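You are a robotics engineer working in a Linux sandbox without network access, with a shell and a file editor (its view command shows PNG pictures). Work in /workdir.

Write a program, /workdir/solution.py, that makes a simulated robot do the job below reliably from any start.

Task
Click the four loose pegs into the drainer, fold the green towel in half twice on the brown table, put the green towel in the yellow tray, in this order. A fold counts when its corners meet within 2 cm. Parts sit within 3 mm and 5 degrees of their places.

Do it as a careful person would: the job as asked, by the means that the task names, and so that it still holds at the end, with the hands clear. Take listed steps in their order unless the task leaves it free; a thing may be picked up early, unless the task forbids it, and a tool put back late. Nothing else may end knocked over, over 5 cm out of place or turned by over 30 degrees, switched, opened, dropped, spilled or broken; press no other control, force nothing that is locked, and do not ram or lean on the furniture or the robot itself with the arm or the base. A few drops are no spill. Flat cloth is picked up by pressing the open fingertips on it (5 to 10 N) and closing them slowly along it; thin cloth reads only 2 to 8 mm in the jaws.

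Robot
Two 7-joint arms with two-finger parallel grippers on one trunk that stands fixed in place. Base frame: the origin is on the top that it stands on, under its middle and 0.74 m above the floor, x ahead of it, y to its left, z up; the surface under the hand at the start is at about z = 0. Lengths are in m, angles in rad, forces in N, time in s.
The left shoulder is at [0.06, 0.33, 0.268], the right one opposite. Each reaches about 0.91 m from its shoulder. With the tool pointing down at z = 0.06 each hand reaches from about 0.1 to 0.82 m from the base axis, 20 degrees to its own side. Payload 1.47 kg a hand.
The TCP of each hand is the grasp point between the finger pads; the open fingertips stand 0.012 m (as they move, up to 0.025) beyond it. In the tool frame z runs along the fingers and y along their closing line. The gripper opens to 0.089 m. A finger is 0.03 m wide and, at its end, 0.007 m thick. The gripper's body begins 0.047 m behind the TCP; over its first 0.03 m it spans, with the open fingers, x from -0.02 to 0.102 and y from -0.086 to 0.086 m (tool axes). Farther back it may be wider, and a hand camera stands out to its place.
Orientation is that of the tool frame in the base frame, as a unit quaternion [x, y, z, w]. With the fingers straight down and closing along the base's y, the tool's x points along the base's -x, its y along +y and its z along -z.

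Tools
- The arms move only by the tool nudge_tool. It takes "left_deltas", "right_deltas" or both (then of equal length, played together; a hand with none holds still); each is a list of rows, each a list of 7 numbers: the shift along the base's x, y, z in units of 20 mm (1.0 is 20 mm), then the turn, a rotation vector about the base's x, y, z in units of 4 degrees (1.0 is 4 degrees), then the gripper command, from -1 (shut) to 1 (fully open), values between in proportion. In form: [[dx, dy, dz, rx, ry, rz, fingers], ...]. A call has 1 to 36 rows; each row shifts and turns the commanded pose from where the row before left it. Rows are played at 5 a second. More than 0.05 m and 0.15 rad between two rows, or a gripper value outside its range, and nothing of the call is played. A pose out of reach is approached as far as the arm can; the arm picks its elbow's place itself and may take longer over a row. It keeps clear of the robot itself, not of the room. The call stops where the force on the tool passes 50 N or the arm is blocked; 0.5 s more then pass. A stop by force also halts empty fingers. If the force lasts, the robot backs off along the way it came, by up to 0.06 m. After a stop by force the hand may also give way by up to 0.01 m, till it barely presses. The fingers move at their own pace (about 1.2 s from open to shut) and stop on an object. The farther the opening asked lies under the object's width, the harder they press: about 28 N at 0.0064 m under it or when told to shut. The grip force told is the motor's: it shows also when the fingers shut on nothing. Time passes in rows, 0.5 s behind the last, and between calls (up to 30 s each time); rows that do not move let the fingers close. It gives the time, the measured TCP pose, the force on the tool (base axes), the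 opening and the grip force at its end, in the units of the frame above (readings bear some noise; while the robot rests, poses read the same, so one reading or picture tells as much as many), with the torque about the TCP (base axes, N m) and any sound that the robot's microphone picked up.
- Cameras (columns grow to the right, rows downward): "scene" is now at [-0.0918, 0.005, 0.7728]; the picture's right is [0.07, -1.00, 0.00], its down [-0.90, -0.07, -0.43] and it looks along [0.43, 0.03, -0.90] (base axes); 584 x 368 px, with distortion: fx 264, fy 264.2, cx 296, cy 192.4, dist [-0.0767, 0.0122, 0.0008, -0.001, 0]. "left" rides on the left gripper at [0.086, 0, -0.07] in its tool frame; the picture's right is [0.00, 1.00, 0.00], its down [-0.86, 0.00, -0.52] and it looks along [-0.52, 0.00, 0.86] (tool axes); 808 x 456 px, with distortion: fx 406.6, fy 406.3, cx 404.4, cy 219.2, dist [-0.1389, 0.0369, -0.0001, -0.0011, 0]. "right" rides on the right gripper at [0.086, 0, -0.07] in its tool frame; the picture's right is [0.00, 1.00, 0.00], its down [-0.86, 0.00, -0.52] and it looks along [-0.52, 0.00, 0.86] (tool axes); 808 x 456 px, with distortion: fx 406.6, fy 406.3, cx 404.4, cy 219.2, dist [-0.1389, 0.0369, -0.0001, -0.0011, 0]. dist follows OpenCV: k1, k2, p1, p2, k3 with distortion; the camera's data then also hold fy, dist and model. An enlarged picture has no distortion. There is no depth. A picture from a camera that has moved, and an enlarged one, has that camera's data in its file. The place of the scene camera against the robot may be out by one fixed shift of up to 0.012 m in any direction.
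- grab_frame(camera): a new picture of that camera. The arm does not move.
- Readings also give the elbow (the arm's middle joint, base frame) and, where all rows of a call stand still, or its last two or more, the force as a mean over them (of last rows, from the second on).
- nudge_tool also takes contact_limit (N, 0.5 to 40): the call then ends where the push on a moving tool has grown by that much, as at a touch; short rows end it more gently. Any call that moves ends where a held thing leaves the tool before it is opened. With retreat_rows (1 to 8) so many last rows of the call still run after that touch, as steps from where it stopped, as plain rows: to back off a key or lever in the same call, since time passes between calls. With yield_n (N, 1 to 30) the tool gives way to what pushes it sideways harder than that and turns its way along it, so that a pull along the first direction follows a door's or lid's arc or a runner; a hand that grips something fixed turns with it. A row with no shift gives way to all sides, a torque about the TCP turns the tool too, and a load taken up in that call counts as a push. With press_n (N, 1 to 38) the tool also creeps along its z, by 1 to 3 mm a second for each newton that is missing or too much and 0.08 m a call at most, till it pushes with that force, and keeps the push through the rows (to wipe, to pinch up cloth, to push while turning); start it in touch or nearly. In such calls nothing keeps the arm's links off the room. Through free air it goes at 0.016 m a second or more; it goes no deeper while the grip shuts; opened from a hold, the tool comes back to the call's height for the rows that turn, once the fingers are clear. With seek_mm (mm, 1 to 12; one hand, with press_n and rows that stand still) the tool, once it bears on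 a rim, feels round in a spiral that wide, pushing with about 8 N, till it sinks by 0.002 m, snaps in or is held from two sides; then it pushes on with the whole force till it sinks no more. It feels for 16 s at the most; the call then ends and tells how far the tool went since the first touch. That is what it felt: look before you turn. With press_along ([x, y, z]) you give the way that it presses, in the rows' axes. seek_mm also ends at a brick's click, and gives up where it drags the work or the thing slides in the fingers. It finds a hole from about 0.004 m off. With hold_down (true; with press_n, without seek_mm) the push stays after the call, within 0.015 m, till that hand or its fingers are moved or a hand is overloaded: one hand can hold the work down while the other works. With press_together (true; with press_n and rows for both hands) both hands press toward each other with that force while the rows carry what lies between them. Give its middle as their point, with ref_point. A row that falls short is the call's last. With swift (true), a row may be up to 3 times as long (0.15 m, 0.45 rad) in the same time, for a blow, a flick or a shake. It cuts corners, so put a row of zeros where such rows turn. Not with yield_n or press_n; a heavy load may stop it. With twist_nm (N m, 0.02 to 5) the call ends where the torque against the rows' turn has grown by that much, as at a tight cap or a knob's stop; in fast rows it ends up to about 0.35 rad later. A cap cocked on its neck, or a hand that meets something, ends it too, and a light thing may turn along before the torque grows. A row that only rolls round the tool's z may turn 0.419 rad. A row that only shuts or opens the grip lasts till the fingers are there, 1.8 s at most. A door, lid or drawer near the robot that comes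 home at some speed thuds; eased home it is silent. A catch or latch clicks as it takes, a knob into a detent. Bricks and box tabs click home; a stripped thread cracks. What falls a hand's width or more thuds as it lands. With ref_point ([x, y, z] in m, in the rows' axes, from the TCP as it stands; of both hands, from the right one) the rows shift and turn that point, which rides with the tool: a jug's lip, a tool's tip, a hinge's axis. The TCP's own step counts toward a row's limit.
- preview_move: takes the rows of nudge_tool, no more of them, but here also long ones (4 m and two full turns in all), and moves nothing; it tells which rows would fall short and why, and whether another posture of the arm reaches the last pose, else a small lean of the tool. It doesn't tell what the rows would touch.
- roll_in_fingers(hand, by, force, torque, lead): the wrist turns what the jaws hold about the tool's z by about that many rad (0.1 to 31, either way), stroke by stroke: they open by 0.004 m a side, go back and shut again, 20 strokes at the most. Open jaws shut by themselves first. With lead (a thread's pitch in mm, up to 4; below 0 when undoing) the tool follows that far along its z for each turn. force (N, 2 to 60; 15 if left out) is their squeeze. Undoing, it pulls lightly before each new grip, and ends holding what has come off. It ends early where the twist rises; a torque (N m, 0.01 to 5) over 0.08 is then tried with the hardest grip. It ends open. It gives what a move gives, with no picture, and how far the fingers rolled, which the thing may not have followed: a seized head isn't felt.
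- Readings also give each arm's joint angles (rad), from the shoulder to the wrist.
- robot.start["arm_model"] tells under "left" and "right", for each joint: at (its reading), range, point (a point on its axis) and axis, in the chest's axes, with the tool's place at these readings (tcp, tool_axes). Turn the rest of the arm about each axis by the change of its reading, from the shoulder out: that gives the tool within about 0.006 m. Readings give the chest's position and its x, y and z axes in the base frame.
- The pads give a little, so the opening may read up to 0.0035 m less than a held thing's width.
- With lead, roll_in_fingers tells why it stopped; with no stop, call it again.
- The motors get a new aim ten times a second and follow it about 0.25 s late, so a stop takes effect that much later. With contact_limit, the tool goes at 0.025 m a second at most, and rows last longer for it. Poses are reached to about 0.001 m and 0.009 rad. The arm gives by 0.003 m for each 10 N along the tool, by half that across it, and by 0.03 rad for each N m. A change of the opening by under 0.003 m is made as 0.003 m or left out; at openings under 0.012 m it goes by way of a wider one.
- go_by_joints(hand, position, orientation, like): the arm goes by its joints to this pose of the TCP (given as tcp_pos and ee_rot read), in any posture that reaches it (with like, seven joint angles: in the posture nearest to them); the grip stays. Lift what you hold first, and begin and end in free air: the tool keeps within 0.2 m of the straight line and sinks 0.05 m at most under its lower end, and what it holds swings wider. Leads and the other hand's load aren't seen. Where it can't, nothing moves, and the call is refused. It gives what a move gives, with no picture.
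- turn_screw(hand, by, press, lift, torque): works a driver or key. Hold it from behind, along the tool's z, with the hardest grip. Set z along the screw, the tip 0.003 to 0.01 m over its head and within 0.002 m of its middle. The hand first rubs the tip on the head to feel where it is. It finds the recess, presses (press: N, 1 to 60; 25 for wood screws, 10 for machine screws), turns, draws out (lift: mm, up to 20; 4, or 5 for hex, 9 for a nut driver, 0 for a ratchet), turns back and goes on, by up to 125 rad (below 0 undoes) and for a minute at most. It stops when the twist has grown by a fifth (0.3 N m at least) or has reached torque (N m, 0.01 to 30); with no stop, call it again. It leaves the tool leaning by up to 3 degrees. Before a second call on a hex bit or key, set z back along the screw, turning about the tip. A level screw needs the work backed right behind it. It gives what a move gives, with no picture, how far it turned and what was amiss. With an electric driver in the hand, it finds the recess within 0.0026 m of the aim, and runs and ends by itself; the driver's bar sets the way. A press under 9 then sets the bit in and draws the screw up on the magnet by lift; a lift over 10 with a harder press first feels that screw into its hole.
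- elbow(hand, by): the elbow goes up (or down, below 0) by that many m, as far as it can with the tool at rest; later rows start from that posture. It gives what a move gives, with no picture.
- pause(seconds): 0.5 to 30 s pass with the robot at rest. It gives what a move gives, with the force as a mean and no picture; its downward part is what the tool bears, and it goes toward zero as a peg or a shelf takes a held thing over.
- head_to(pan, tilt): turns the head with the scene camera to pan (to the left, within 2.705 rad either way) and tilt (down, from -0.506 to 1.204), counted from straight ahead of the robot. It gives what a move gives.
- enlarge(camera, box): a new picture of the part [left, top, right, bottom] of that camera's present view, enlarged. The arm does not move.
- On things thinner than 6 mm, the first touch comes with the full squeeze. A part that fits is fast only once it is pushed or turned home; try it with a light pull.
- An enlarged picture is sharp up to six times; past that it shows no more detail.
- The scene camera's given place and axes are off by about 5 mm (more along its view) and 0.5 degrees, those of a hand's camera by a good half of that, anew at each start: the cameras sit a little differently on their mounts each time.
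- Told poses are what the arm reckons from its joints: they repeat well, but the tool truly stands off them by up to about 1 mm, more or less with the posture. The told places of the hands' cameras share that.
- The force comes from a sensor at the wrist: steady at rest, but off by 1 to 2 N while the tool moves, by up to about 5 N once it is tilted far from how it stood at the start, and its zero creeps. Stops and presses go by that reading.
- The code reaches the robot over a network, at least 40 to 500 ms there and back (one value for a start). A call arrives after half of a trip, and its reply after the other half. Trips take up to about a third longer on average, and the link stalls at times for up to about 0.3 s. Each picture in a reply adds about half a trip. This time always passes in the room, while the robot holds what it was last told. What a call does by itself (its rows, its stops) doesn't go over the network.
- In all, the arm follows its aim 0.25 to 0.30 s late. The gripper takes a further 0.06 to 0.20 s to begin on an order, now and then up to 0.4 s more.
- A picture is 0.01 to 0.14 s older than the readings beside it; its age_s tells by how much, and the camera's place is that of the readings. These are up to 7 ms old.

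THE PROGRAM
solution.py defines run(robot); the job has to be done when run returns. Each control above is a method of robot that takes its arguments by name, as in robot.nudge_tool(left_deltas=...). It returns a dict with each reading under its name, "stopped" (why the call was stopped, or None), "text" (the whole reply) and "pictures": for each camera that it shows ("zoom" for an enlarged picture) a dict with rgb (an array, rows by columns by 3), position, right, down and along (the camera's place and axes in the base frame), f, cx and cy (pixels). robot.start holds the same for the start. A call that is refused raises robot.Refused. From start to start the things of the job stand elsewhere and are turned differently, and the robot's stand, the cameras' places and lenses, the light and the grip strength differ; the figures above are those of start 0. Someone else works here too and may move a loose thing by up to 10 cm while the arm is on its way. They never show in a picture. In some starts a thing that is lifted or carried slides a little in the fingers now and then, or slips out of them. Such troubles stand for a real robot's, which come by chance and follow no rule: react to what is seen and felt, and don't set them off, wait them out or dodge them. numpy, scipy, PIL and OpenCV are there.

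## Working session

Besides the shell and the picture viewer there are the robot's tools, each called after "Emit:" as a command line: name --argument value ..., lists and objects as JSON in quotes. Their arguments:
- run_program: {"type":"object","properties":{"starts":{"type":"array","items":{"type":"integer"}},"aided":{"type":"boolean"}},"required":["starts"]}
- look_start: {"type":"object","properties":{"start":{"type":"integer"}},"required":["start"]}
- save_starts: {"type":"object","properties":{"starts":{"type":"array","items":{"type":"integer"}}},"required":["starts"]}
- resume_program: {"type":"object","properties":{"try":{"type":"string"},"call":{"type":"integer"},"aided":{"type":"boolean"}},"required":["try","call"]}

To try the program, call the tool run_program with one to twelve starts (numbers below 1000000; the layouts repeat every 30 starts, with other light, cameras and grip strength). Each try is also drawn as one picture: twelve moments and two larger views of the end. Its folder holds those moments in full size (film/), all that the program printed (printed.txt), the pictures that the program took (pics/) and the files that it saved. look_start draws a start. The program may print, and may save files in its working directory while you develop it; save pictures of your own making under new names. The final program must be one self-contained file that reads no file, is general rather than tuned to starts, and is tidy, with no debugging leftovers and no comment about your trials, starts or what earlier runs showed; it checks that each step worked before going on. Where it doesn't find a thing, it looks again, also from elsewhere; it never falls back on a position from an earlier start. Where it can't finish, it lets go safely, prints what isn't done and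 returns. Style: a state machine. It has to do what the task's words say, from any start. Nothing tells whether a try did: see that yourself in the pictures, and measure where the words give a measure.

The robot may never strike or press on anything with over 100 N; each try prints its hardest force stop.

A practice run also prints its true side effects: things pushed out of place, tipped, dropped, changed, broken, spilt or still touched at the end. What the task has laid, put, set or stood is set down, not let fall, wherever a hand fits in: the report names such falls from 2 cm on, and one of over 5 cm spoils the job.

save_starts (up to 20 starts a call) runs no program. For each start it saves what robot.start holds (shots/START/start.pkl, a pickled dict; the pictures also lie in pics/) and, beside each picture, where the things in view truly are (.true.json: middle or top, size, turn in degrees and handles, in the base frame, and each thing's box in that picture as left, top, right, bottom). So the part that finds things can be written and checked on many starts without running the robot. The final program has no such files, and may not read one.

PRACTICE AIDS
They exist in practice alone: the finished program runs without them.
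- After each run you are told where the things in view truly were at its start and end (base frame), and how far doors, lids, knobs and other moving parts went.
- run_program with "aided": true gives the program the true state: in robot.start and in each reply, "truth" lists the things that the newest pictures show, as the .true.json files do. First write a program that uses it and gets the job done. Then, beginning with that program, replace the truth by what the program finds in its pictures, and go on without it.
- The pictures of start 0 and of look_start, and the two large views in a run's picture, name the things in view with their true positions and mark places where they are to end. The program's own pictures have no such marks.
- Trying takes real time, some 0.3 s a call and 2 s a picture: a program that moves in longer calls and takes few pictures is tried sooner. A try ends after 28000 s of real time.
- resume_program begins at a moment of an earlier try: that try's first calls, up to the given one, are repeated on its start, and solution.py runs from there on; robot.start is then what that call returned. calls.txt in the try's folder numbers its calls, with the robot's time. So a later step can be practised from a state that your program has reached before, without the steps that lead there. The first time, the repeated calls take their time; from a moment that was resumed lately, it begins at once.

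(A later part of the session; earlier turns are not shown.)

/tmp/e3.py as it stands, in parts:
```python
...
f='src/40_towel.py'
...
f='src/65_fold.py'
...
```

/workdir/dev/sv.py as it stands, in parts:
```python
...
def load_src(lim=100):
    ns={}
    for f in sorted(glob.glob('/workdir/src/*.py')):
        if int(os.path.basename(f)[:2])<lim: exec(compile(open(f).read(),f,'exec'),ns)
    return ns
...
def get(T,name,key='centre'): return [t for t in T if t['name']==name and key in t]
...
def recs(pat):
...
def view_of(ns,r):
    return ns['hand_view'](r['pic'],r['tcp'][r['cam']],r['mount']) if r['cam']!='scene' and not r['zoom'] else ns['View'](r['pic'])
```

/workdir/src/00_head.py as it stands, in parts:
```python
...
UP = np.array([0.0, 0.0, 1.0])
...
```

Emit:
run_program --starts '[367,390,391,392,393,394,395,396]' --aided true

```text
start 367: the program ran to its end; ended at 164 s after 148 calls; force stops 0; side effects: none; picture: runs/071_start367/film.png
truly, at the start (base frame, m): drainer peg middle [0.425, -0.392, 0.061], turned 58.0 degrees; drainer peg middle [0.382, -0.366, 0.061], turned 58.0 degrees; drainer peg middle [0.451, -0.349, 0.061], turned 58.0 degrees; drainer peg middle [0.408, -0.323, 0.061], turned 58.0 degrees; green towel middle [0.245, -0.173, 0.022], its own corners [[0.352, -0.132, 0.001], [0.265, -0.118, 0.001], [0.126, -0.191, 0.001], [0.234, -0.13, 0.033]], 18% lying open; brown table top [0.165, -0.17, 0.0], turned -90.0 degrees; yellow tray top [0.278, 0.05, 0.004], turned -82.0 degrees; peg block middle [0.417, -0.357, 0.01], turned 58.0 degrees; yellow tray middle [0.278, 0.05, 0.011], turned 98.0 degrees; glassware drainer middle [0.225, -0.455, 0.064], turned 90.0 degrees
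truly, at the end (base frame, m): drainer peg middle [0.281, -0.426, 0.073], turned 49.0 degrees; drainer peg middle [0.281, -0.484, 0.073], turned 34.0 degrees; drainer peg middle [0.225, -0.426, 0.073], turned 32.0 degrees; drainer peg middle [0.225, -0.484, 0.073], turned 12.0 degrees; green towel middle [0.245, -0.173, 0.022], its own corners [[0.352, -0.132, 0.001], [0.265, -0.118, 0.001], [0.126, -0.191, 0.001], [0.234, -0.13, 0.033]], 18% lying open; brown table top [0.165, -0.17, 0.0], turned -90.0 degrees; yellow tray top [0.278, 0.05, 0.004], turned -82.0 degrees; glassware drainer middle [0.225, -0.455, 0.064], turned 90.0 degrees; peg block middle [0.416, -0.357, 0.01], turned 58.0 degrees
setback: the peg met its socket's rim
setback: the peg met its socket's rim
setback: the peg met its socket's rim
setback: the peg met its socket's rim

start 390: the program ran to its end; ended at 151 s after 138 calls; force stops 0; side effects: none; picture: runs/071_start390/film.png
truly, at the start (base frame, m): drainer peg middle [0.432, -0.254, 0.061], turned 55.0 degrees; drainer peg middle [0.391, -0.226, 0.061], turned 55.0 degrees; drainer peg middle [0.461, -0.213, 0.061], turned 55.0 degrees; drainer peg middle [0.42, -0.185, 0.061], turned 55.0 degrees; green towel middle [0.278, -0.026, 0.02], its own corners [[0.373, -0.005, 0.001], [0.283, 0.02, 0.001], [0.146, -0.044, 0.001], [0.229, -0.017, 0.025]], 19% lying open; brown table top [0.165, 0.03, 0.0], turned -90.0 degrees; yellow tray top [0.305, 0.338, 0.004], turned -108.0 degrees; glassware drainer middle [0.225, -0.255, 0.064], turned 90.0 degrees; peg block middle [0.426, -0.22, 0.01], turned 55.0 degrees; yellow tray middle [0.305, 0.338, 0.011], turned 72.0 degrees
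truly, at the end (base frame, m): drainer peg middle [0.225, -0.284, 0.073], turned 60.0 degrees; drainer peg middle [0.28, -0.226, 0.073], turned 67.0 degrees; drainer peg middle [0.225, -0.226, 0.073], turned 75.0 degrees; drainer peg middle [0.281, -0.284, 0.073], turned 66.0 degrees; green towel middle [0.278, -0.026, 0.02], its own corners [[0.373, -0.005, 0.001], [0.283, 0.02, 0.001], [0.146, -0.044, 0.001], [0.229, -0.017, 0.025]], 19% lying open; brown table top [0.165, 0.03, 0.0], turned -90.0 degrees; yellow tray top [0.305, 0.338, 0.004], turned -108.0 degrees; glassware drainer middle [0.225, -0.255, 0.064], turned 90.0 degrees; peg block middle [0.426, -0.22, 0.01], turned 55.0 degrees; yellow tray middle [0.305, 0.338, 0.011], turned 72.0 degrees
setback: the peg met its socket's rim
setback: the peg met its socket's rim
setback: the peg met its socket's rim

start 391: the program ran to its end; ended at 173 s after 138 calls; force stops 0; side effects: none; picture: runs/071_start391/film.png
truly, at the start (base frame, m): drainer peg middle [0.461, -0.168, 0.061], turned 85.0 degrees; drainer peg middle [0.411, -0.164, 0.061], turned 85.0 degrees; drainer peg middle [0.465, -0.118, 0.061], turned 85.0 degrees; drainer peg middle [0.415, -0.114, 0.061], turned 85.0 degrees; green towel middle [0.237, 0.003, 0.02], its own corners [[0.327, 0.04, 0.001], [0.231, 0.059, 0.001], [0.118, -0.018, 0.001], [0.187, 0.055, 0.01]], 20% lying open; brown table top [0.165, 0.03, 0.0], turned -90.0 degrees; yellow tray top [0.319, 0.352, 0.004], turned -87.0 degrees; peg block middle [0.438, -0.141, 0.01], turned 85.0 degrees; glassware drainer middle [0.225, -0.255, 0.064], turned 90.0 degrees; yellow tray middle [0.319, 0.352, 0.011], turned 93.0 degrees
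truly, at the end (base frame, m): drainer peg middle [0.225, -0.284, 0.073], turned 80.0 degrees; drainer peg middle [0.224, -0.227, 0.073], turned 92.0 degrees; drainer peg middle [0.28, -0.284, 0.073], turned 69.0 degrees; drainer peg middle [0.28, -0.226, 0.073], turned 76.0 degrees; green towel middle [0.237, 0.003, 0.02], its own corners [[0.327, 0.04, 0.001], [0.231, 0.059, 0.001], [0.118, -0.018, 0.001], [0.187, 0.055, 0.01]], 20% lying open; brown table top [0.165, 0.03, 0.0], turned -90.0 degrees; yellow tray top [0.319, 0.352, 0.004], turned -87.0 degrees; glassware drainer middle [0.225, -0.255, 0.064], turned 90.0 degrees; peg block middle [0.438, -0.142, 0.01], turned 85.0 degrees; yellow tray middle [0.319, 0.352, 0.011], turned 93.0 degrees
setback: the peg met its socket's rim
setback: the peg met its socket's rim
setback: the peg met its socket's rim

start 392: the program ran to its end; ended at 199 s after 138 calls; force stops 0; side effects: none; picture: runs/071_start392/film.png
truly, at the start (base frame, m): drainer peg middle [0.431, -0.255, 0.061], turned 120.0 degrees; drainer peg middle [0.388, -0.28, 0.061], turned 120.0 degrees; drainer peg middle [0.405, -0.212, 0.061], turned 120.0 degrees; drainer peg middle [0.362, -0.237, 0.061], turned 120.0 degrees; green towel middle [0.22, -0.112, 0.022], its own corners [[0.316, -0.079, 0.001], [0.226, -0.064, 0.001], [0.108, -0.104, 0.001], [0.167, -0.091, 0.032]], 17% lying open; brown table top [0.165, -0.07, 0.0], turned -90.0 degrees; yellow tray top [0.329, 0.293, 0.004], turned -102.0 degrees; peg block middle [0.397, -0.246, 0.01], turned 120.0 degrees; glassware drainer middle [0.225, -0.355, 0.064], turned 90.0 degrees; yellow tray middle [0.329, 0.293, 0.011], turned 78.0 degrees
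truly, at the end (base frame, m): drainer peg middle [0.281, -0.384, 0.073], turned 94.0 degrees; drainer peg middle [0.281, -0.326, 0.073], turned 109.0 degrees; drainer peg middle [0.225, -0.384, 0.073], turned 86.0 degrees; drainer peg middle [0.225, -0.326, 0.073], turned 106.0 degrees; green towel middle [0.22, -0.112, 0.022], its own corners [[0.316, -0.079, 0.001], [0.226, -0.064, 0.001], [0.108, -0.104, 0.001], [0.167, -0.091, 0.032]], 17% lying open; brown table top [0.165, -0.07, 0.0], turned -90.0 degrees; yellow tray top [0.329, 0.293, 0.004], turned -102.0 degrees; glassware drainer middle [0.225, -0.355, 0.064], turned 90.0 degrees; peg block middle [0.397, -0.247, 0.01], turned 120.0 degrees; yellow tray middle [0.329, 0.293, 0.011], turned 78.0 degrees
setback: the peg met its socket's rim
setback: the peg met its socket's rim
setback: the peg met its socket's rim

start 393: the program ran to its end; ended at 182 s after 158 calls; force stops 0; side effects: none; picture: runs/071_start393/film.png
truly, at the start (base frame, m): drainer peg middle [0.438, -0.373, 0.061], turned 122.0 degrees; drainer peg middle [0.395, -0.399, 0.061], turned 122.0 degrees; drainer peg middle [0.411, -0.33, 0.061], turned 122.0 degrees; drainer peg middle [0.369, -0.357, 0.061], turned 122.0 degrees; green towel middle [0.181, -0.195, 0.021], its own corners [[0.285, -0.178, 0.001], [0.205, -0.139, 0.001], [0.072, -0.148, 0.001], [0.146, -0.167, 0.032]], 23% lying open; brown table top [0.165, -0.17, 0.0], turned -90.0 degrees; yellow tray top [0.227, 0.077, 0.004], turned -86.0 degrees; peg block middle [0.403, -0.365, 0.01], turned 122.0 degrees; glassware drainer middle [0.225, -0.455, 0.064], turned 90.0 degrees; yellow tray middle [0.227, 0.077, 0.011], turned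 94.0 degrees
truly, at the end (base frame, m): drainer peg middle [0.225, -0.484, 0.073], turned 92.0 degrees; drainer peg middle [0.281, -0.426, 0.073], turned 111.0 degrees; drainer peg middle [0.225, -0.426, 0.073], turned 108.0 degrees; drainer peg middle [0.281, -0.483, 0.073], turned 96.0 degrees; green towel middle [0.181, -0.195, 0.021], its own corners [[0.285, -0.178, 0.001], [0.205, -0.139, 0.001], [0.072, -0.148, 0.001], [0.146, -0.167, 0.032]], 23% lying open; brown table top [0.165, -0.17, 0.0], turned -90.0 degrees; yellow tray top [0.227, 0.077, 0.004], turned -86.0 degrees; glassware drainer middle [0.225, -0.455, 0.064], turned 90.0 degrees; peg block middle [0.403, -0.365, 0.01], turned 123.0 degrees
setback: the peg met its socket's rim
setback: the peg met its socket's rim
setback: the peg met its socket's rim
setback: the peg met its socket's rim
setback: the peg met its socket's rim

start 394: the program ran to its end; ended at 236 s after 151 calls; force stops 0; side effects: none; picture: runs/071_start394/film.png
truly, at the start (base frame, m): drainer peg middle [0.025, 0.147, 0.061], turned -104.0 degrees; drainer peg middle [0.074, 0.134, 0.061], turned -104.0 degrees; drainer peg middle [0.013, 0.098, 0.061], turned -104.0 degrees; drainer peg middle [0.061, 0.086, 0.061], turned -104.0 degrees; green towel middle [0.142, -0.173, 0.021], its own corners [[0.047, -0.173, 0.001], [0.126, -0.221, 0.001], [0.262, -0.211, 0.001], [0.193, -0.211, 0.024]], 20% lying open; brown table top [0.285, -0.18, 0.0], turned 90.0 degrees; yellow tray top [0.294, -0.476, 0.004], turned 116.0 degrees; yellow tray middle [0.294, -0.476, 0.011], turned -64.0 degrees; glassware drainer middle [0.225, 0.105, 0.064], turned -90.0 degrees
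truly, at the end (base frame, m): drainer peg middle [0.225, 0.134, 0.073], turned -29.0 degrees; drainer peg middle [0.225, 0.076, 0.073], turned -74.0 degrees; drainer peg middle [0.169, 0.134, 0.073], turned -76.0 degrees; drainer peg middle [0.169, 0.076, 0.073], turned -82.0 degrees; green towel middle [0.142, -0.173, 0.021], its own corners [[0.047, -0.173, 0.001], [0.126, -0.221, 0.001], [0.262, -0.211, 0.001], [0.193, -0.211, 0.024]], 20% lying open; brown table top [0.285, -0.18, 0.0], turned 90.0 degrees; yellow tray top [0.294, -0.476, 0.004], turned 116.0 degrees; glassware drainer middle [0.225, 0.105, 0.064], turned -90.0 degrees; peg block middle [0.043, 0.116, 0.01], turned -104.0 degrees; yellow tray middle [0.294, -0.476, 0.011], turned -64.0 degrees
setback: the peg met its socket's rim
setback: the peg met its socket's rim
setback: the peg met its socket's rim
setback: the peg met its socket's rim

start 395: the program ran to its end; ended at 219 s after 148 calls; force stops 0; side effects: none; picture: runs/071_start395/film.png
truly, at the start (base frame, m): drainer peg middle [0.024, 0.204, 0.061], turned -99.0 degrees; drainer peg middle [0.073, 0.196, 0.061], turned -99.0 degrees; drainer peg middle [0.015, 0.155, 0.061], turned -99.0 degrees; drainer peg middle [0.065, 0.147, 0.061], turned -99.0 degrees; green towel middle [0.206, 0.015, 0.023], its own corners [[0.101, 0.026, 0.001], [0.182, -0.026, 0.001], [0.337, 0.004, 0.001], [0.233, -0.034, 0.02]], 20% lying open; brown table top [0.285, 0.02, 0.0], turned 90.0 degrees; yellow tray top [0.292, -0.316, 0.004], turned 80.0 degrees; glassware drainer middle [0.225, 0.305, 0.064], turned -90.0 degrees
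truly, at the end (base frame, m): drainer peg middle [0.225, 0.334, 0.073], turned 39.0 degrees; drainer peg middle [0.225, 0.276, 0.073], turned -58.0 degrees; drainer peg middle [0.169, 0.334, 0.073], turned 9.0 degrees; drainer peg middle [0.169, 0.276, 0.073], turned -38.0 degrees; green towel middle [0.206, 0.015, 0.023], its own corners [[0.101, 0.026, 0.001], [0.182, -0.026, 0.001], [0.337, 0.004, 0.001], [0.233, -0.034, 0.02]], 20% lying open; brown table top [0.285, 0.02, 0.0], turned 90.0 degrees; yellow tray top [0.292, -0.316, 0.004], turned 80.0 degrees; glassware drainer middle [0.225, 0.305, 0.064], turned -90.0 degrees; peg block middle [0.044, 0.174, 0.01], turned -99.0 degrees; yellow tray middle [0.292, -0.316, 0.011], turned -100.0 degrees
setback: the peg met its socket's rim
setback: the peg met its socket's rim
setback: the peg met its socket's rim
setback: the peg met its socket's rim

start 396: the program ran to its end; ended at 467 s after 442 calls; force stops 0; side effects: none; picture: runs/071_start396/film.png
truly, at the start (base frame, m): drainer peg middle [0.405, -0.026, 0.061], turned 102.0 degrees; drainer peg middle [0.356, -0.037, 0.061], turned 102.0 degrees; drainer peg middle [0.394, 0.023, 0.061], turned 102.0 degrees; drainer peg middle [0.345, 0.012, 0.061], turned 102.0 degrees; green towel middle [0.267, 0.178, 0.022], its own corners [[0.361, 0.233, 0.001], [0.278, 0.245, 0.001], [0.163, 0.209, 0.001], [0.224, 0.197, 0.033]], 21% lying open; brown table top [0.115, 0.18, 0.0], turned -90.0 degrees; peg block middle [0.375, -0.007, 0.01], turned 102.0 degrees; yellow tray middle [0.155, 0.533, 0.011], turned 81.0 degrees; glassware drainer middle [0.175, -0.105, 0.064], turned 90.0 degrees
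truly, at the end (base frame, m): drainer peg middle [0.405, -0.026, 0.061], turned 102.0 degrees; drainer peg middle [0.143, -0.205, 0.014], turned 163.0 degrees; drainer peg middle [0.394, 0.023, 0.061], turned 102.0 degrees; drainer peg middle [0.345, 0.012, 0.061], turned 102.0 degrees; green towel middle [0.265, 0.182, 0.017], its own corners [[0.363, 0.24, 0.001], [0.284, 0.246, 0.001], [0.157, 0.209, 0.001], [0.2, 0.19, 0.021]], 21% lying open; brown table top [0.115, 0.18, 0.0], turned -90.0 degrees; yellow tray top [0.155, 0.533, 0.004], turned -99.0 degrees; yellow tray middle [0.155, 0.533, 0.011], turned 81.0 degrees; glassware drainer middle [0.175, -0.105, 0.064], turned 90.0 degrees; peg block middle [0.375, -0.007, 0.01], turned 102.0 degrees
setback: the peg met its socket's rim
setback: the peg met its socket's rim
setback: the peg met its socket's rim
setback: the peg did not click
setback: the peg did not click
setback: the peg did not click
setback: the peg did not click
setback: the peg did not click
setback: the peg did not click
setback: the peg did not click
setback: the peg did not click
setback: the peg did not click
setback: the peg did not click
setback: the peg did not click
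setback: the peg did not click
setback: the peg did not click
setback: the peg did not click
setback: the peg did not click
setback: the peg did not click
setback: the peg did not click
setback: the peg did not click
setback: the peg did not click
setback: the peg did not click
setback: the peg did not click
setback: the peg did not click
setback: the peg did not click
setback: the peg did not click
setback: the peg did not click
setback: the peg did not click
setback: the peg did not click
setback: the peg did not click
not done: the pegs are not all clicked into the drainer; the towel does not lie folded twice in the tray
```

```bash
cd /workdir; grep -E " (socket|tap|press|proud|standing|SETBACK) " runs/071_start396/log.txt | head -30 | cut -c1-140; echo; for s in 367 390 391 392 393 394 395; do grep -E " (tap|socket) " runs/071_start$s/log.txt | sed -E 's/.*askew (\S+).*/A\1/; s/.* tap \[\S+,\S+,(\S+)\] (snap)? *(\[.*\])/ z\1\2 \3/' | tr '\n' ' ' ; echo; done
```

```text
c32 t34 v11 socket [0.1749,-0.1342] 0.5025 held 0.0935 askew 0 0
c34 t38 v11 tap [0.0018,-0.0037,0.0148]  [-0.004,-0.004]
c34 t38 v11 SETBACK the peg met its socket's rim
c42 t44 v14 socket [0.1745,-0.1342] 0.4887 held 0.0935 askew -0.00025 0
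c44 t48 v14 tap [0.0005,0.0014,0.0181]  [0.0003,0.]
c44 t48 v14 SETBACK the peg met its socket's rim
c52 t53 v17 socket [0.1747,-0.1342] 0.4824 held 0.0935 askew -0.0005 0
c54 t57 v17 tap [0.0025,0.0046,0.0223]  [0.0036,0.]
c54 t57 v17 SETBACK the peg met its socket's rim
c62 t62 v20 socket [0.1747,-0.1343] 0.4837 held 0.0935 askew -0.0025 0
c64 t66 v20 tap [0.0002,-0.0002,0.0089]  [-0.0001,0.]
c66 t70 v20 press 17 [0.0022,0.0036,0.0083] 
c67 t72 v20 press 23 [0.0009,0.002,0.0082] 
c73 t77 v21 standing [0.1783,-0.1335] 0.2233
c79 t85 v21 proud -0.0575 
c80 t86 v21 SETBACK the peg did not click
c86 t90 v23 standing [0.1777,-0.1335] 0.2242
c92 t98 v23 proud -0.058 
c93 t99 v23 SETBACK the peg did not click
c99 t104 v25 standing [0.1777,-0.1333] 0.2283
c105 t112 v25 proud -0.0578 
c106 t113 v25 SETBACK the peg did not click
c112 t117 v27 standing [0.1779,-0.1331] 0.2206
c118 t125 v27 proud -0.0578 
c119 t126 v27 SETBACK the peg did not click
c125 t130 v29 standing [0.1775,-0.1335] 0.2226
c131 t138 v29 proud -0.0582 
c132 t139 v29 SETBACK the peg did not click
c138 t144 v31 standing [0.1777,-0.1337] 0.2307
c144 t152 v31 proud -0.0577 

A0  z0.0137 [-0.004,-0.004] A-0.00725  z0.0061 [0.0083,0.] A0  z0.0142 [0.,0.005] A-0.00575  z0.0061 [0.0066,0.] A0  z0.0142 [0.005,0.] A-0.0055  z0.0061 [0.0063,0.] A0  z0.0136 [-0.005,0.] A-0.006  z0.0058 [0.0069,0.] 
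A0  z0.0138 [-0.004,-0.004] A-0.00225  z0.0055 [0.0026,0.] A0  z0.0143 [0.,0.005] A-0.00375  z0.0062 [0.0043,0.] A0  z0.0067 [0.005,0.] A0  z0.0135 [-0.005,0.] A-0.005  z0.0051 [0.0057,0.] 
A0  z0.0135 [-0.004,-0.004] A-0.00325  z0.0054 [0.0037,0.] A0  z0.0137 [0.,0.005] A-0.0055  z0.0055 [0.0063,0.] A0  z0.0043 [0.005,0.] A0  z0.0146 [-0.005,0.] A-0.00475  z0.0065 [0.0055,0.] 
A0  z0.0144 [-0.004,-0.004] A-0.00375  z0.0061 [0.0043,0.] A0  z0.0149 [0.,0.005] A-0.0015  z0.0083 [0.0017,0.] A0  z0.0059 [0.005,0.] A0  z0.0138 [-0.005,0.] A-0.00575  z0.0059 [0.0066,0.] 
A0  z0.0116 [-0.004,-0.004] A-0.00875  z0.0113 [0.0101,0.] A-0.00875  z0.0109 [0.0131,0.] A-0.01525  z0.0052 [0.0145,0.] A0  z0.0146 [0.,0.005] A-0.0035  z0.0065 [0.004,0.] A0  z0.0076 [0.005,0.] A0  z0.0141 [-0.005,0.] A-0.006  z0.0061 [0.0069,0.] 
A0  z0.0139 [-0.004,-0.004] A-0.003  z0.0058 [0.0034,0.] A0  z0.0138 [0.,0.005] A-0.00225  z0.006 [0.0026,0.] A0  z0.0146 [0.005,0.] A-0.0045  z0.0065 [0.0052,0.] A0  z0.0136 [-0.005,0.] A-0.00425  z0.0057 [0.0049,0.] 
A0  z0.0142 [-0.004,-0.004] A-0.00175  z0.0056 [0.002,0.] A0  z0.0141 [0.,0.005] A-0.00325  z0.0061 [0.0037,0.] A0  z0.0144 [0.005,0.] A-0.00075  z0.0089 [0.0009,0.] A0  z0.0147 [-0.005,0.] A-0.00275  z0.0071 [0.0032,0.] 
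```

```bash
cd /workdir/dev && cat > /tmp/pg.py <<'E'
import sys,numpy as np,cv2
from sv import *
S=load_src(); R=recs('071_start396'); UP=S['UP']
tiles=[]
for n in (11,14,17,20,21):
    r=R[n]; v=view_of(S,r); tcp=r['tcp'][r['cam']]; az=r['pose'][r['cam']][1]; out=S['at'](S['direction'](az),0.0); side=np.cross(UP,out)
    def sc(p):
        d=-p[:,:1]*UP+p[:,1:2]*out+p[:,2:3]*side
        return S['peg_match'](v,tcp+d,-S['unit'](d))
    print(n,r['w'][r['cam']],S['climb'](sc,(0.098,0,0),(0.001,0.001,0.001),3,9))
    for t in r['truth']:
        if t['name']=='drainer peg': 
            c=np.array(t.get('centre'))
            if np.linalg.norm(c[:2]-tcp[:2])<0.04: print('   true mid rel',np.round([(c-tcp)@out,(c-tcp)@side,(c-tcp)[2]],4),{k:v for k,v in t.items() if k not in('centre','box','name')})
    tiles.append(cv2.resize(r['pic']['rgb'][100:400,300:510,::-1],None,fx=1.8,fy=1.8))
cv2.imwrite('/workdir/view/a.png',np.hstack(tiles))
E
PYTHONPATH=.:$PYTHONPATH python /tmp/pg.py
```

```text
11 0.0115 (array([ 0.09375, -0.00025,  0.0005 ]), 0.35059825884719986)
   true mid rel [-0.0003  0.0003 -0.0537] {'size': [0.018, 0.018, 0.109], 'yaw': 104.0, 'tilt': 0, 'foot_top_z': [0.057, 0.166]}
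14 0.0112 (array([ 0.098  , -0.00375,  0.00025]), 0.38824136279632543)
   true mid rel [-0.0016 -0.0004 -0.0576] {'size': [0.018, 0.018, 0.109], 'yaw': 104.0, 'tilt': 2, 'foot_top_z': [0.053, 0.163]}
17 0.0112 (array([ 0.10225, -0.00725,  0.     ]), 0.3802634867959903)
   true mid rel [-0.0039  0.     -0.061 ] {'size': [0.018, 0.018, 0.109], 'yaw': 105.0, 'tilt': 5, 'foot_top_z': [0.049, 0.159]}
20 0.0112 (array([ 0.1025 , -0.00925,  0.     ]), 0.39734260787227327)
   true mid rel [-0.0043 -0.0001 -0.061 ] {'size': [0.018, 0.018, 0.109], 'yaw': 105.0, 'tilt': 6, 'foot_top_z': [0.048, 0.159]}
21 0.03 (array([0.1075 , 0.00675, 0.00675]), 0.13407726257934205)
```

View /workdir/view/a.png

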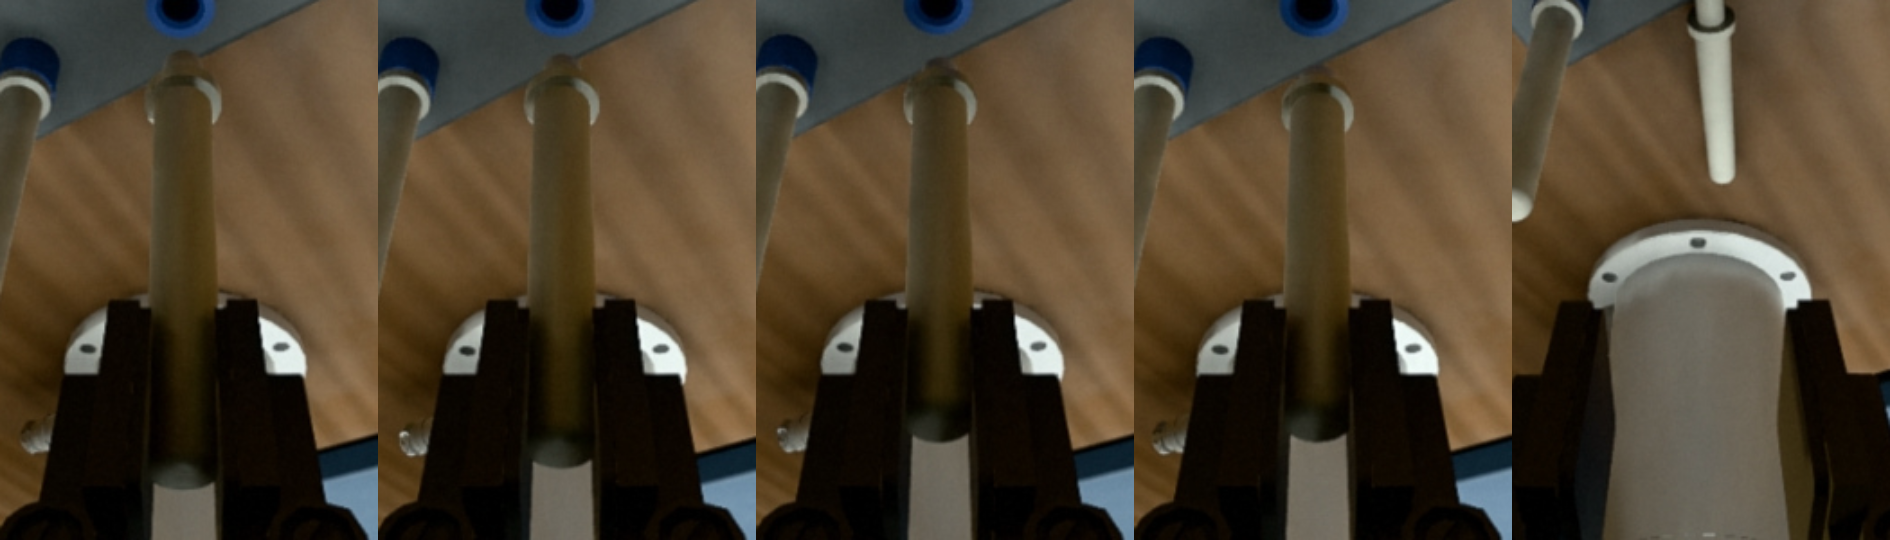

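```bash
cd /workdir/dev && cat > /tmp/pg.py <<'E'
import sys,glob,numpy as np,cv2,re
from sv import *
S=load_src(); UP=S['UP']
H=[(float(re.search(r'held (\S+)',l)[1]),f.split('/')[3]) for f in glob.glob('/workdir/runs/0[0-7]*/log.txt') for l in open(f) if ' socket [' in l and 'held' in l]
H.sort(); print(len(H),H[:4],H[-14:])
rows=[]
for d in sorted(glob.glob('/workdir/runs/071_*')):
  R=recs(d.split('/')[-1])
  for l in open(d+'/log.txt'):
    if ' socket [' not in l: continue
    n=int(l.split()[2][1:]); ask=float(re.search(r'askew (\S+)',l)[1])
    r=R[n]; v=view_of(S,r); tcp=r['tcp'][r['cam']]; az=r['pose'][r['cam']][1]; out=S['at'](S['direction'](az),0.0); side=np.cross(UP,out)
    def sc(p):
        dd=-p[:,:1]*UP+p[:,1:2]*out
        return S['peg_match'](v,tcp+dd,-S['unit'](dd))
    p,s=S['climb'](sc,(0.098,0),(0.001,0.001),3,15)
    for t in r['truth']:
        if t['name']=='drainer peg':
            c=np.array(t.get('centre'))
            if np.linalg.norm(c[:2]-tcp[:2])<0.02:
                rows.append((int(d[-3:]),ask*1000,p[0]*1000,p[1]*1000,s,-(c-tcp)[2]*1000+40.5,(c-tcp)@out*1000,t['tilt']))
np.set_printoptions(precision=1,suppress=True,linewidth=150,threshold=9999)
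rows=np.array(rows); print(rows[rows[:,1]!=0]); f=rows[rows[:,1]==0]; print(f[:,3].round(1)); print((f[:,2]-f[:,5]).round(1))
E
PYTHONPATH=.:$PYTHONPATH python /tmp/pg.py
```

```text
Traceback (most recent call last):
  File "/tmp/pg.py", line 4, in <module>
    H=[(float(re.search(r'held (\S+)',l)[1]),f.split('/')[3]) for f in glob.glob('/workdir/runs/0[0-7]*/log.txt') for l in open(f) if ' socket [' in l and 'held' in l]
        ~~~~~^^^^^^^^^^^^^^^^^^^^^^^^^^^^^^^
ValueError: could not convert string to float: '([0.092,-0.006]'
```

```bash
cd /workdir/dev && sed -i "s/r'held (\\\\S+)'/r'held \\\\(?\\\\[?([0-9.]+)'/" /tmp/pg.py && PYTHONPATH=.:$PYTHONPATH python /tmp/pg.py
```

```text
545 [(0.087, '029_start120'), (0.08725, '029_start134'), (0.088, '063_start231'), (0.08875, '065_start275')] [(0.0943, '018_start63'), (0.0945, '018_start77'), (0.0945, '025_start10'), (0.0945, '067_start331'), (0.0945, '071_start392'), (0.0945, '071_start392'), (0.09475, '063_start217'), (0.09475, '066_start312'), (0.09475, '069_start365'), (0.09675, '063_start220'), (0.1022, '063_start210'), (0.106, '063_start210'), (0.1065, '063_start210'), (0.1145, '063_start210')]
[[367.   -7.2  92.   -3.8   0.4  90.9  -1.9   3. ]
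 [367.   -5.8  92.   -5.8   0.4  91.2  -0.8   2. ]
 [367.   -5.5  92.8  -5.8   0.4  92.   -0.6   2. ]
 [367.   -6.   92.5  -5.8   0.4  92.7  -1.1   2. ]
 [390.   -2.2  91.5  -1.8   0.5  91.4  -0.8   2. ]
 [390.   -3.8  95.2  -9.3   0.4  91.4  -1.8   2. ]
 [390.   -5.   94.   -6.8   0.5  91.5  -2.9   3. ]
 [391.   -3.2  91.5  -2.8   0.4  91.6  -1.    2. ]
 [391.   -5.5  91.   -7.8   0.4  91.1  -1.7   3. ]
 [391.   -4.8  92.5  -5.    0.5  91.8  -1.8   4. ]
 [392.   -3.8  93.8  -4.    0.5  93.6  -2.2   2. ]
 [392.   -1.5  97.   -3.5   0.4  96.9  -1.4   2. ]
 [392.   -5.8  91.8  -5.5   0.4  90.8  -2.4   4. ]
 [393.   -8.8  89.5  -7.    0.4  89.4  -2.3   3. ]
 [393.   -8.8  90.   -7.5   0.4  88.6  -3.3   6. ]
 [393.  -15.2  89.8 -13.2   0.5  88.7  -4.2   8. ]
 [393.   -3.5  92.   -3.5   0.4  92.1  -1.6   3. ]
 [393.   -6.   93.   -6.2   0.4  92.   -1.7   3. ]
 [394.   -3.   93.   -3.    0.4  92.5  -1.1   2. ]
 [394.   -2.2  94.8  -2.5   0.5  93.1  -0.7   3. ]
 [394.   -4.5  92.8  -5.    0.5  92.6  -2.2   4. ]
 [394.   -4.2  91.5  -4.    0.4  91.2  -2.    3. ]
 [395.   -1.8  91.8  -1.5   0.5  91.2  -0.1   1. ]
 [395.   -3.2  92.   -3.3   0.4  91.8  -1.7   3. ]
 [395.   -0.8  94.5  -2.5   0.4  95.1  -0.5   2. ]
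 [395.   -2.8  92.2  -3.    0.4  92.5  -1.2   3. ]
 [396.   -0.2  98.   -3.5   0.4  98.1  -1.6   2. ]
 [396.   -0.5 102.3  -7.2   0.4 101.5  -3.9   5. ]
 [396.   -2.5 102.5  -9.2   0.4 101.5  -4.3   6. ]]
[  0.2  -0.5   0.   -3.    0.8  -3.   -1.   -2.3   0.   -7.8 -14.5  -0.5  -4.   -0.5  -2.   -9.5  -2.8  -0.8  -1.   -3.    0.   -0.5  -0.8  -0.8
   0.8   0.2  -5.2   0.   -0.2]
[-0.1  0.4 -0.1  1.  -0.9  3.  -0.3  1.7 -0.5  4.2 15.4  0.2  0.1  0.  -0.2  5.  -0.5  0.  -0.5  0.2  0.4  1.4  0.5  0.2 -0.1 -0.4  7.3 -0.9 -0.5]
```

```bash
cd /workdir && grep -E " (socket|tap|press|proud|standing|SETBACK) " runs/063_start210/log.txt | head -30 | cut -c1-140; grep -h " heard " runs/0[4-7]*/log.txt | cut -d' ' -f5- | sort | uniq -c; grep -l "press 23" runs/0[3-7]*/log.txt; grep -h "left the tool" runs/0[4-7]*/log.txt | cut -d' ' -f4- | cut -c1-100 | sort | uniq -c | sort -rn | head
```

```text
c32 t43 v11 socket [0.2247,-0.2839] 0.4893 held 0.09225 0
c35 t50 v11 press 17 [0.0018,0.0004,0.] snap
c43 t62 v12 SETBACK stopped in row 1 (right hand): the arm was blocked (upper arm on something outside); the commanded pose is now the measu
c46 t65 v13 SETBACK stopped in row 3 (right hand): the arm was blocked (upper arm on something outside); the commanded pose is now the measu
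c73 t100 v22 SETBACK stopped in row 7 (right hand): the force on the tool passed its limit at 50 N (the readings are from after the stop); t
c81 t107 v25 socket [0.2229,-0.2847] 0.2631 held 0.1145 0
c84 t114 v25 press 17 [-0.0018,-0.0009,-0.0172] 
c85 t116 v25 press 23 [0.0017,0.0002,-0.0363] 
c92 t126 v26 SETBACK stopped in row 6 (right hand): the arm was blocked (upper arm on something outside); the commanded pose is now the meas
c120 t162 v36 socket [0.2233,-0.2846] 0.2465 held 0.106 0
c120 t162 v36 SETBACK the socket is no longer where it was
c128 t172 v39 socket [0.2228,-0.2845] 0.2328 held 0.1022 0
c128 t172 v39 SETBACK the socket is no longer where it was
c136 t181 v42 socket [0.2227,-0.2844] 0.2623 held 0.09 0
c139 t194 v42 SETBACK stopped in row 4 (right hand): it sank and bears again, or is held from two sides; the commanded pose is now the measu
c146 t204 v44 SETBACK stopped in row 5 (right hand): the arm was blocked (upper arm on something outside); the commanded pose is now the mea
c174 t243 v54 socket [0.2233,-0.2845] 0.2848 held 0.1065 0
c177 t250 v54 press 17 [0.001,0.0003,-0.0228] 
c178 t252 v54 press 23 [0.0017,0.0007,-0.0287] 
c185 t262 v55 SETBACK stopped in row 6 (right hand): the arm was blocked (upper arm on something outside); the commanded pose is now the mea
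c197 t274 v61 SETBACK no peg was found
c208 t288 v67 SETBACK no peg was found
c219 t304 v73 SETBACK no peg was found
c230 t318 v79 SETBACK no peg was found
c241 t332 v85 SETBACK no peg was found
c252 t346 v91 SETBACK no peg was found
    355 snap
      1 thud, thud, thud
runs/063_start210/log.txt
runs/065_start270/log.txt
runs/069_start367/log.txt
runs/071_start396/log.txt
      7 stopped stopped in row 2 (left hand): the held thing left the tool; the commanded pose is now the me
      5 stopped stopped in row 8 (left hand): the held thing left the tool; the commanded pose is now the me
      5 stopped stopped in row 6 (right hand): the held thing left the tool; the commanded pose is now the m
      5 stopped stopped in row 6 (left hand): the held thing left the tool; the commanded pose is now the me
      3 stopped stopped in row 7 (right hand): the held thing left the tool; the commanded pose is now the m
      3 stopped stopped in row 7 (left hand): the held thing left the tool; the commanded pose is now the me
      3 stopped stopped in row 5 (left hand): the held thing left the tool; the commanded pose is now the me
      3 stopped stopped in row 4 (right hand): the held thing left the tool; the commanded pose is now the m
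      2 stopped stopped in row 8 (right hand): the held thing left the tool; the commanded pose is now the m
      2 stopped stopped in row 5 (right hand): the held thing left the tool; the commanded pose is now the m
```

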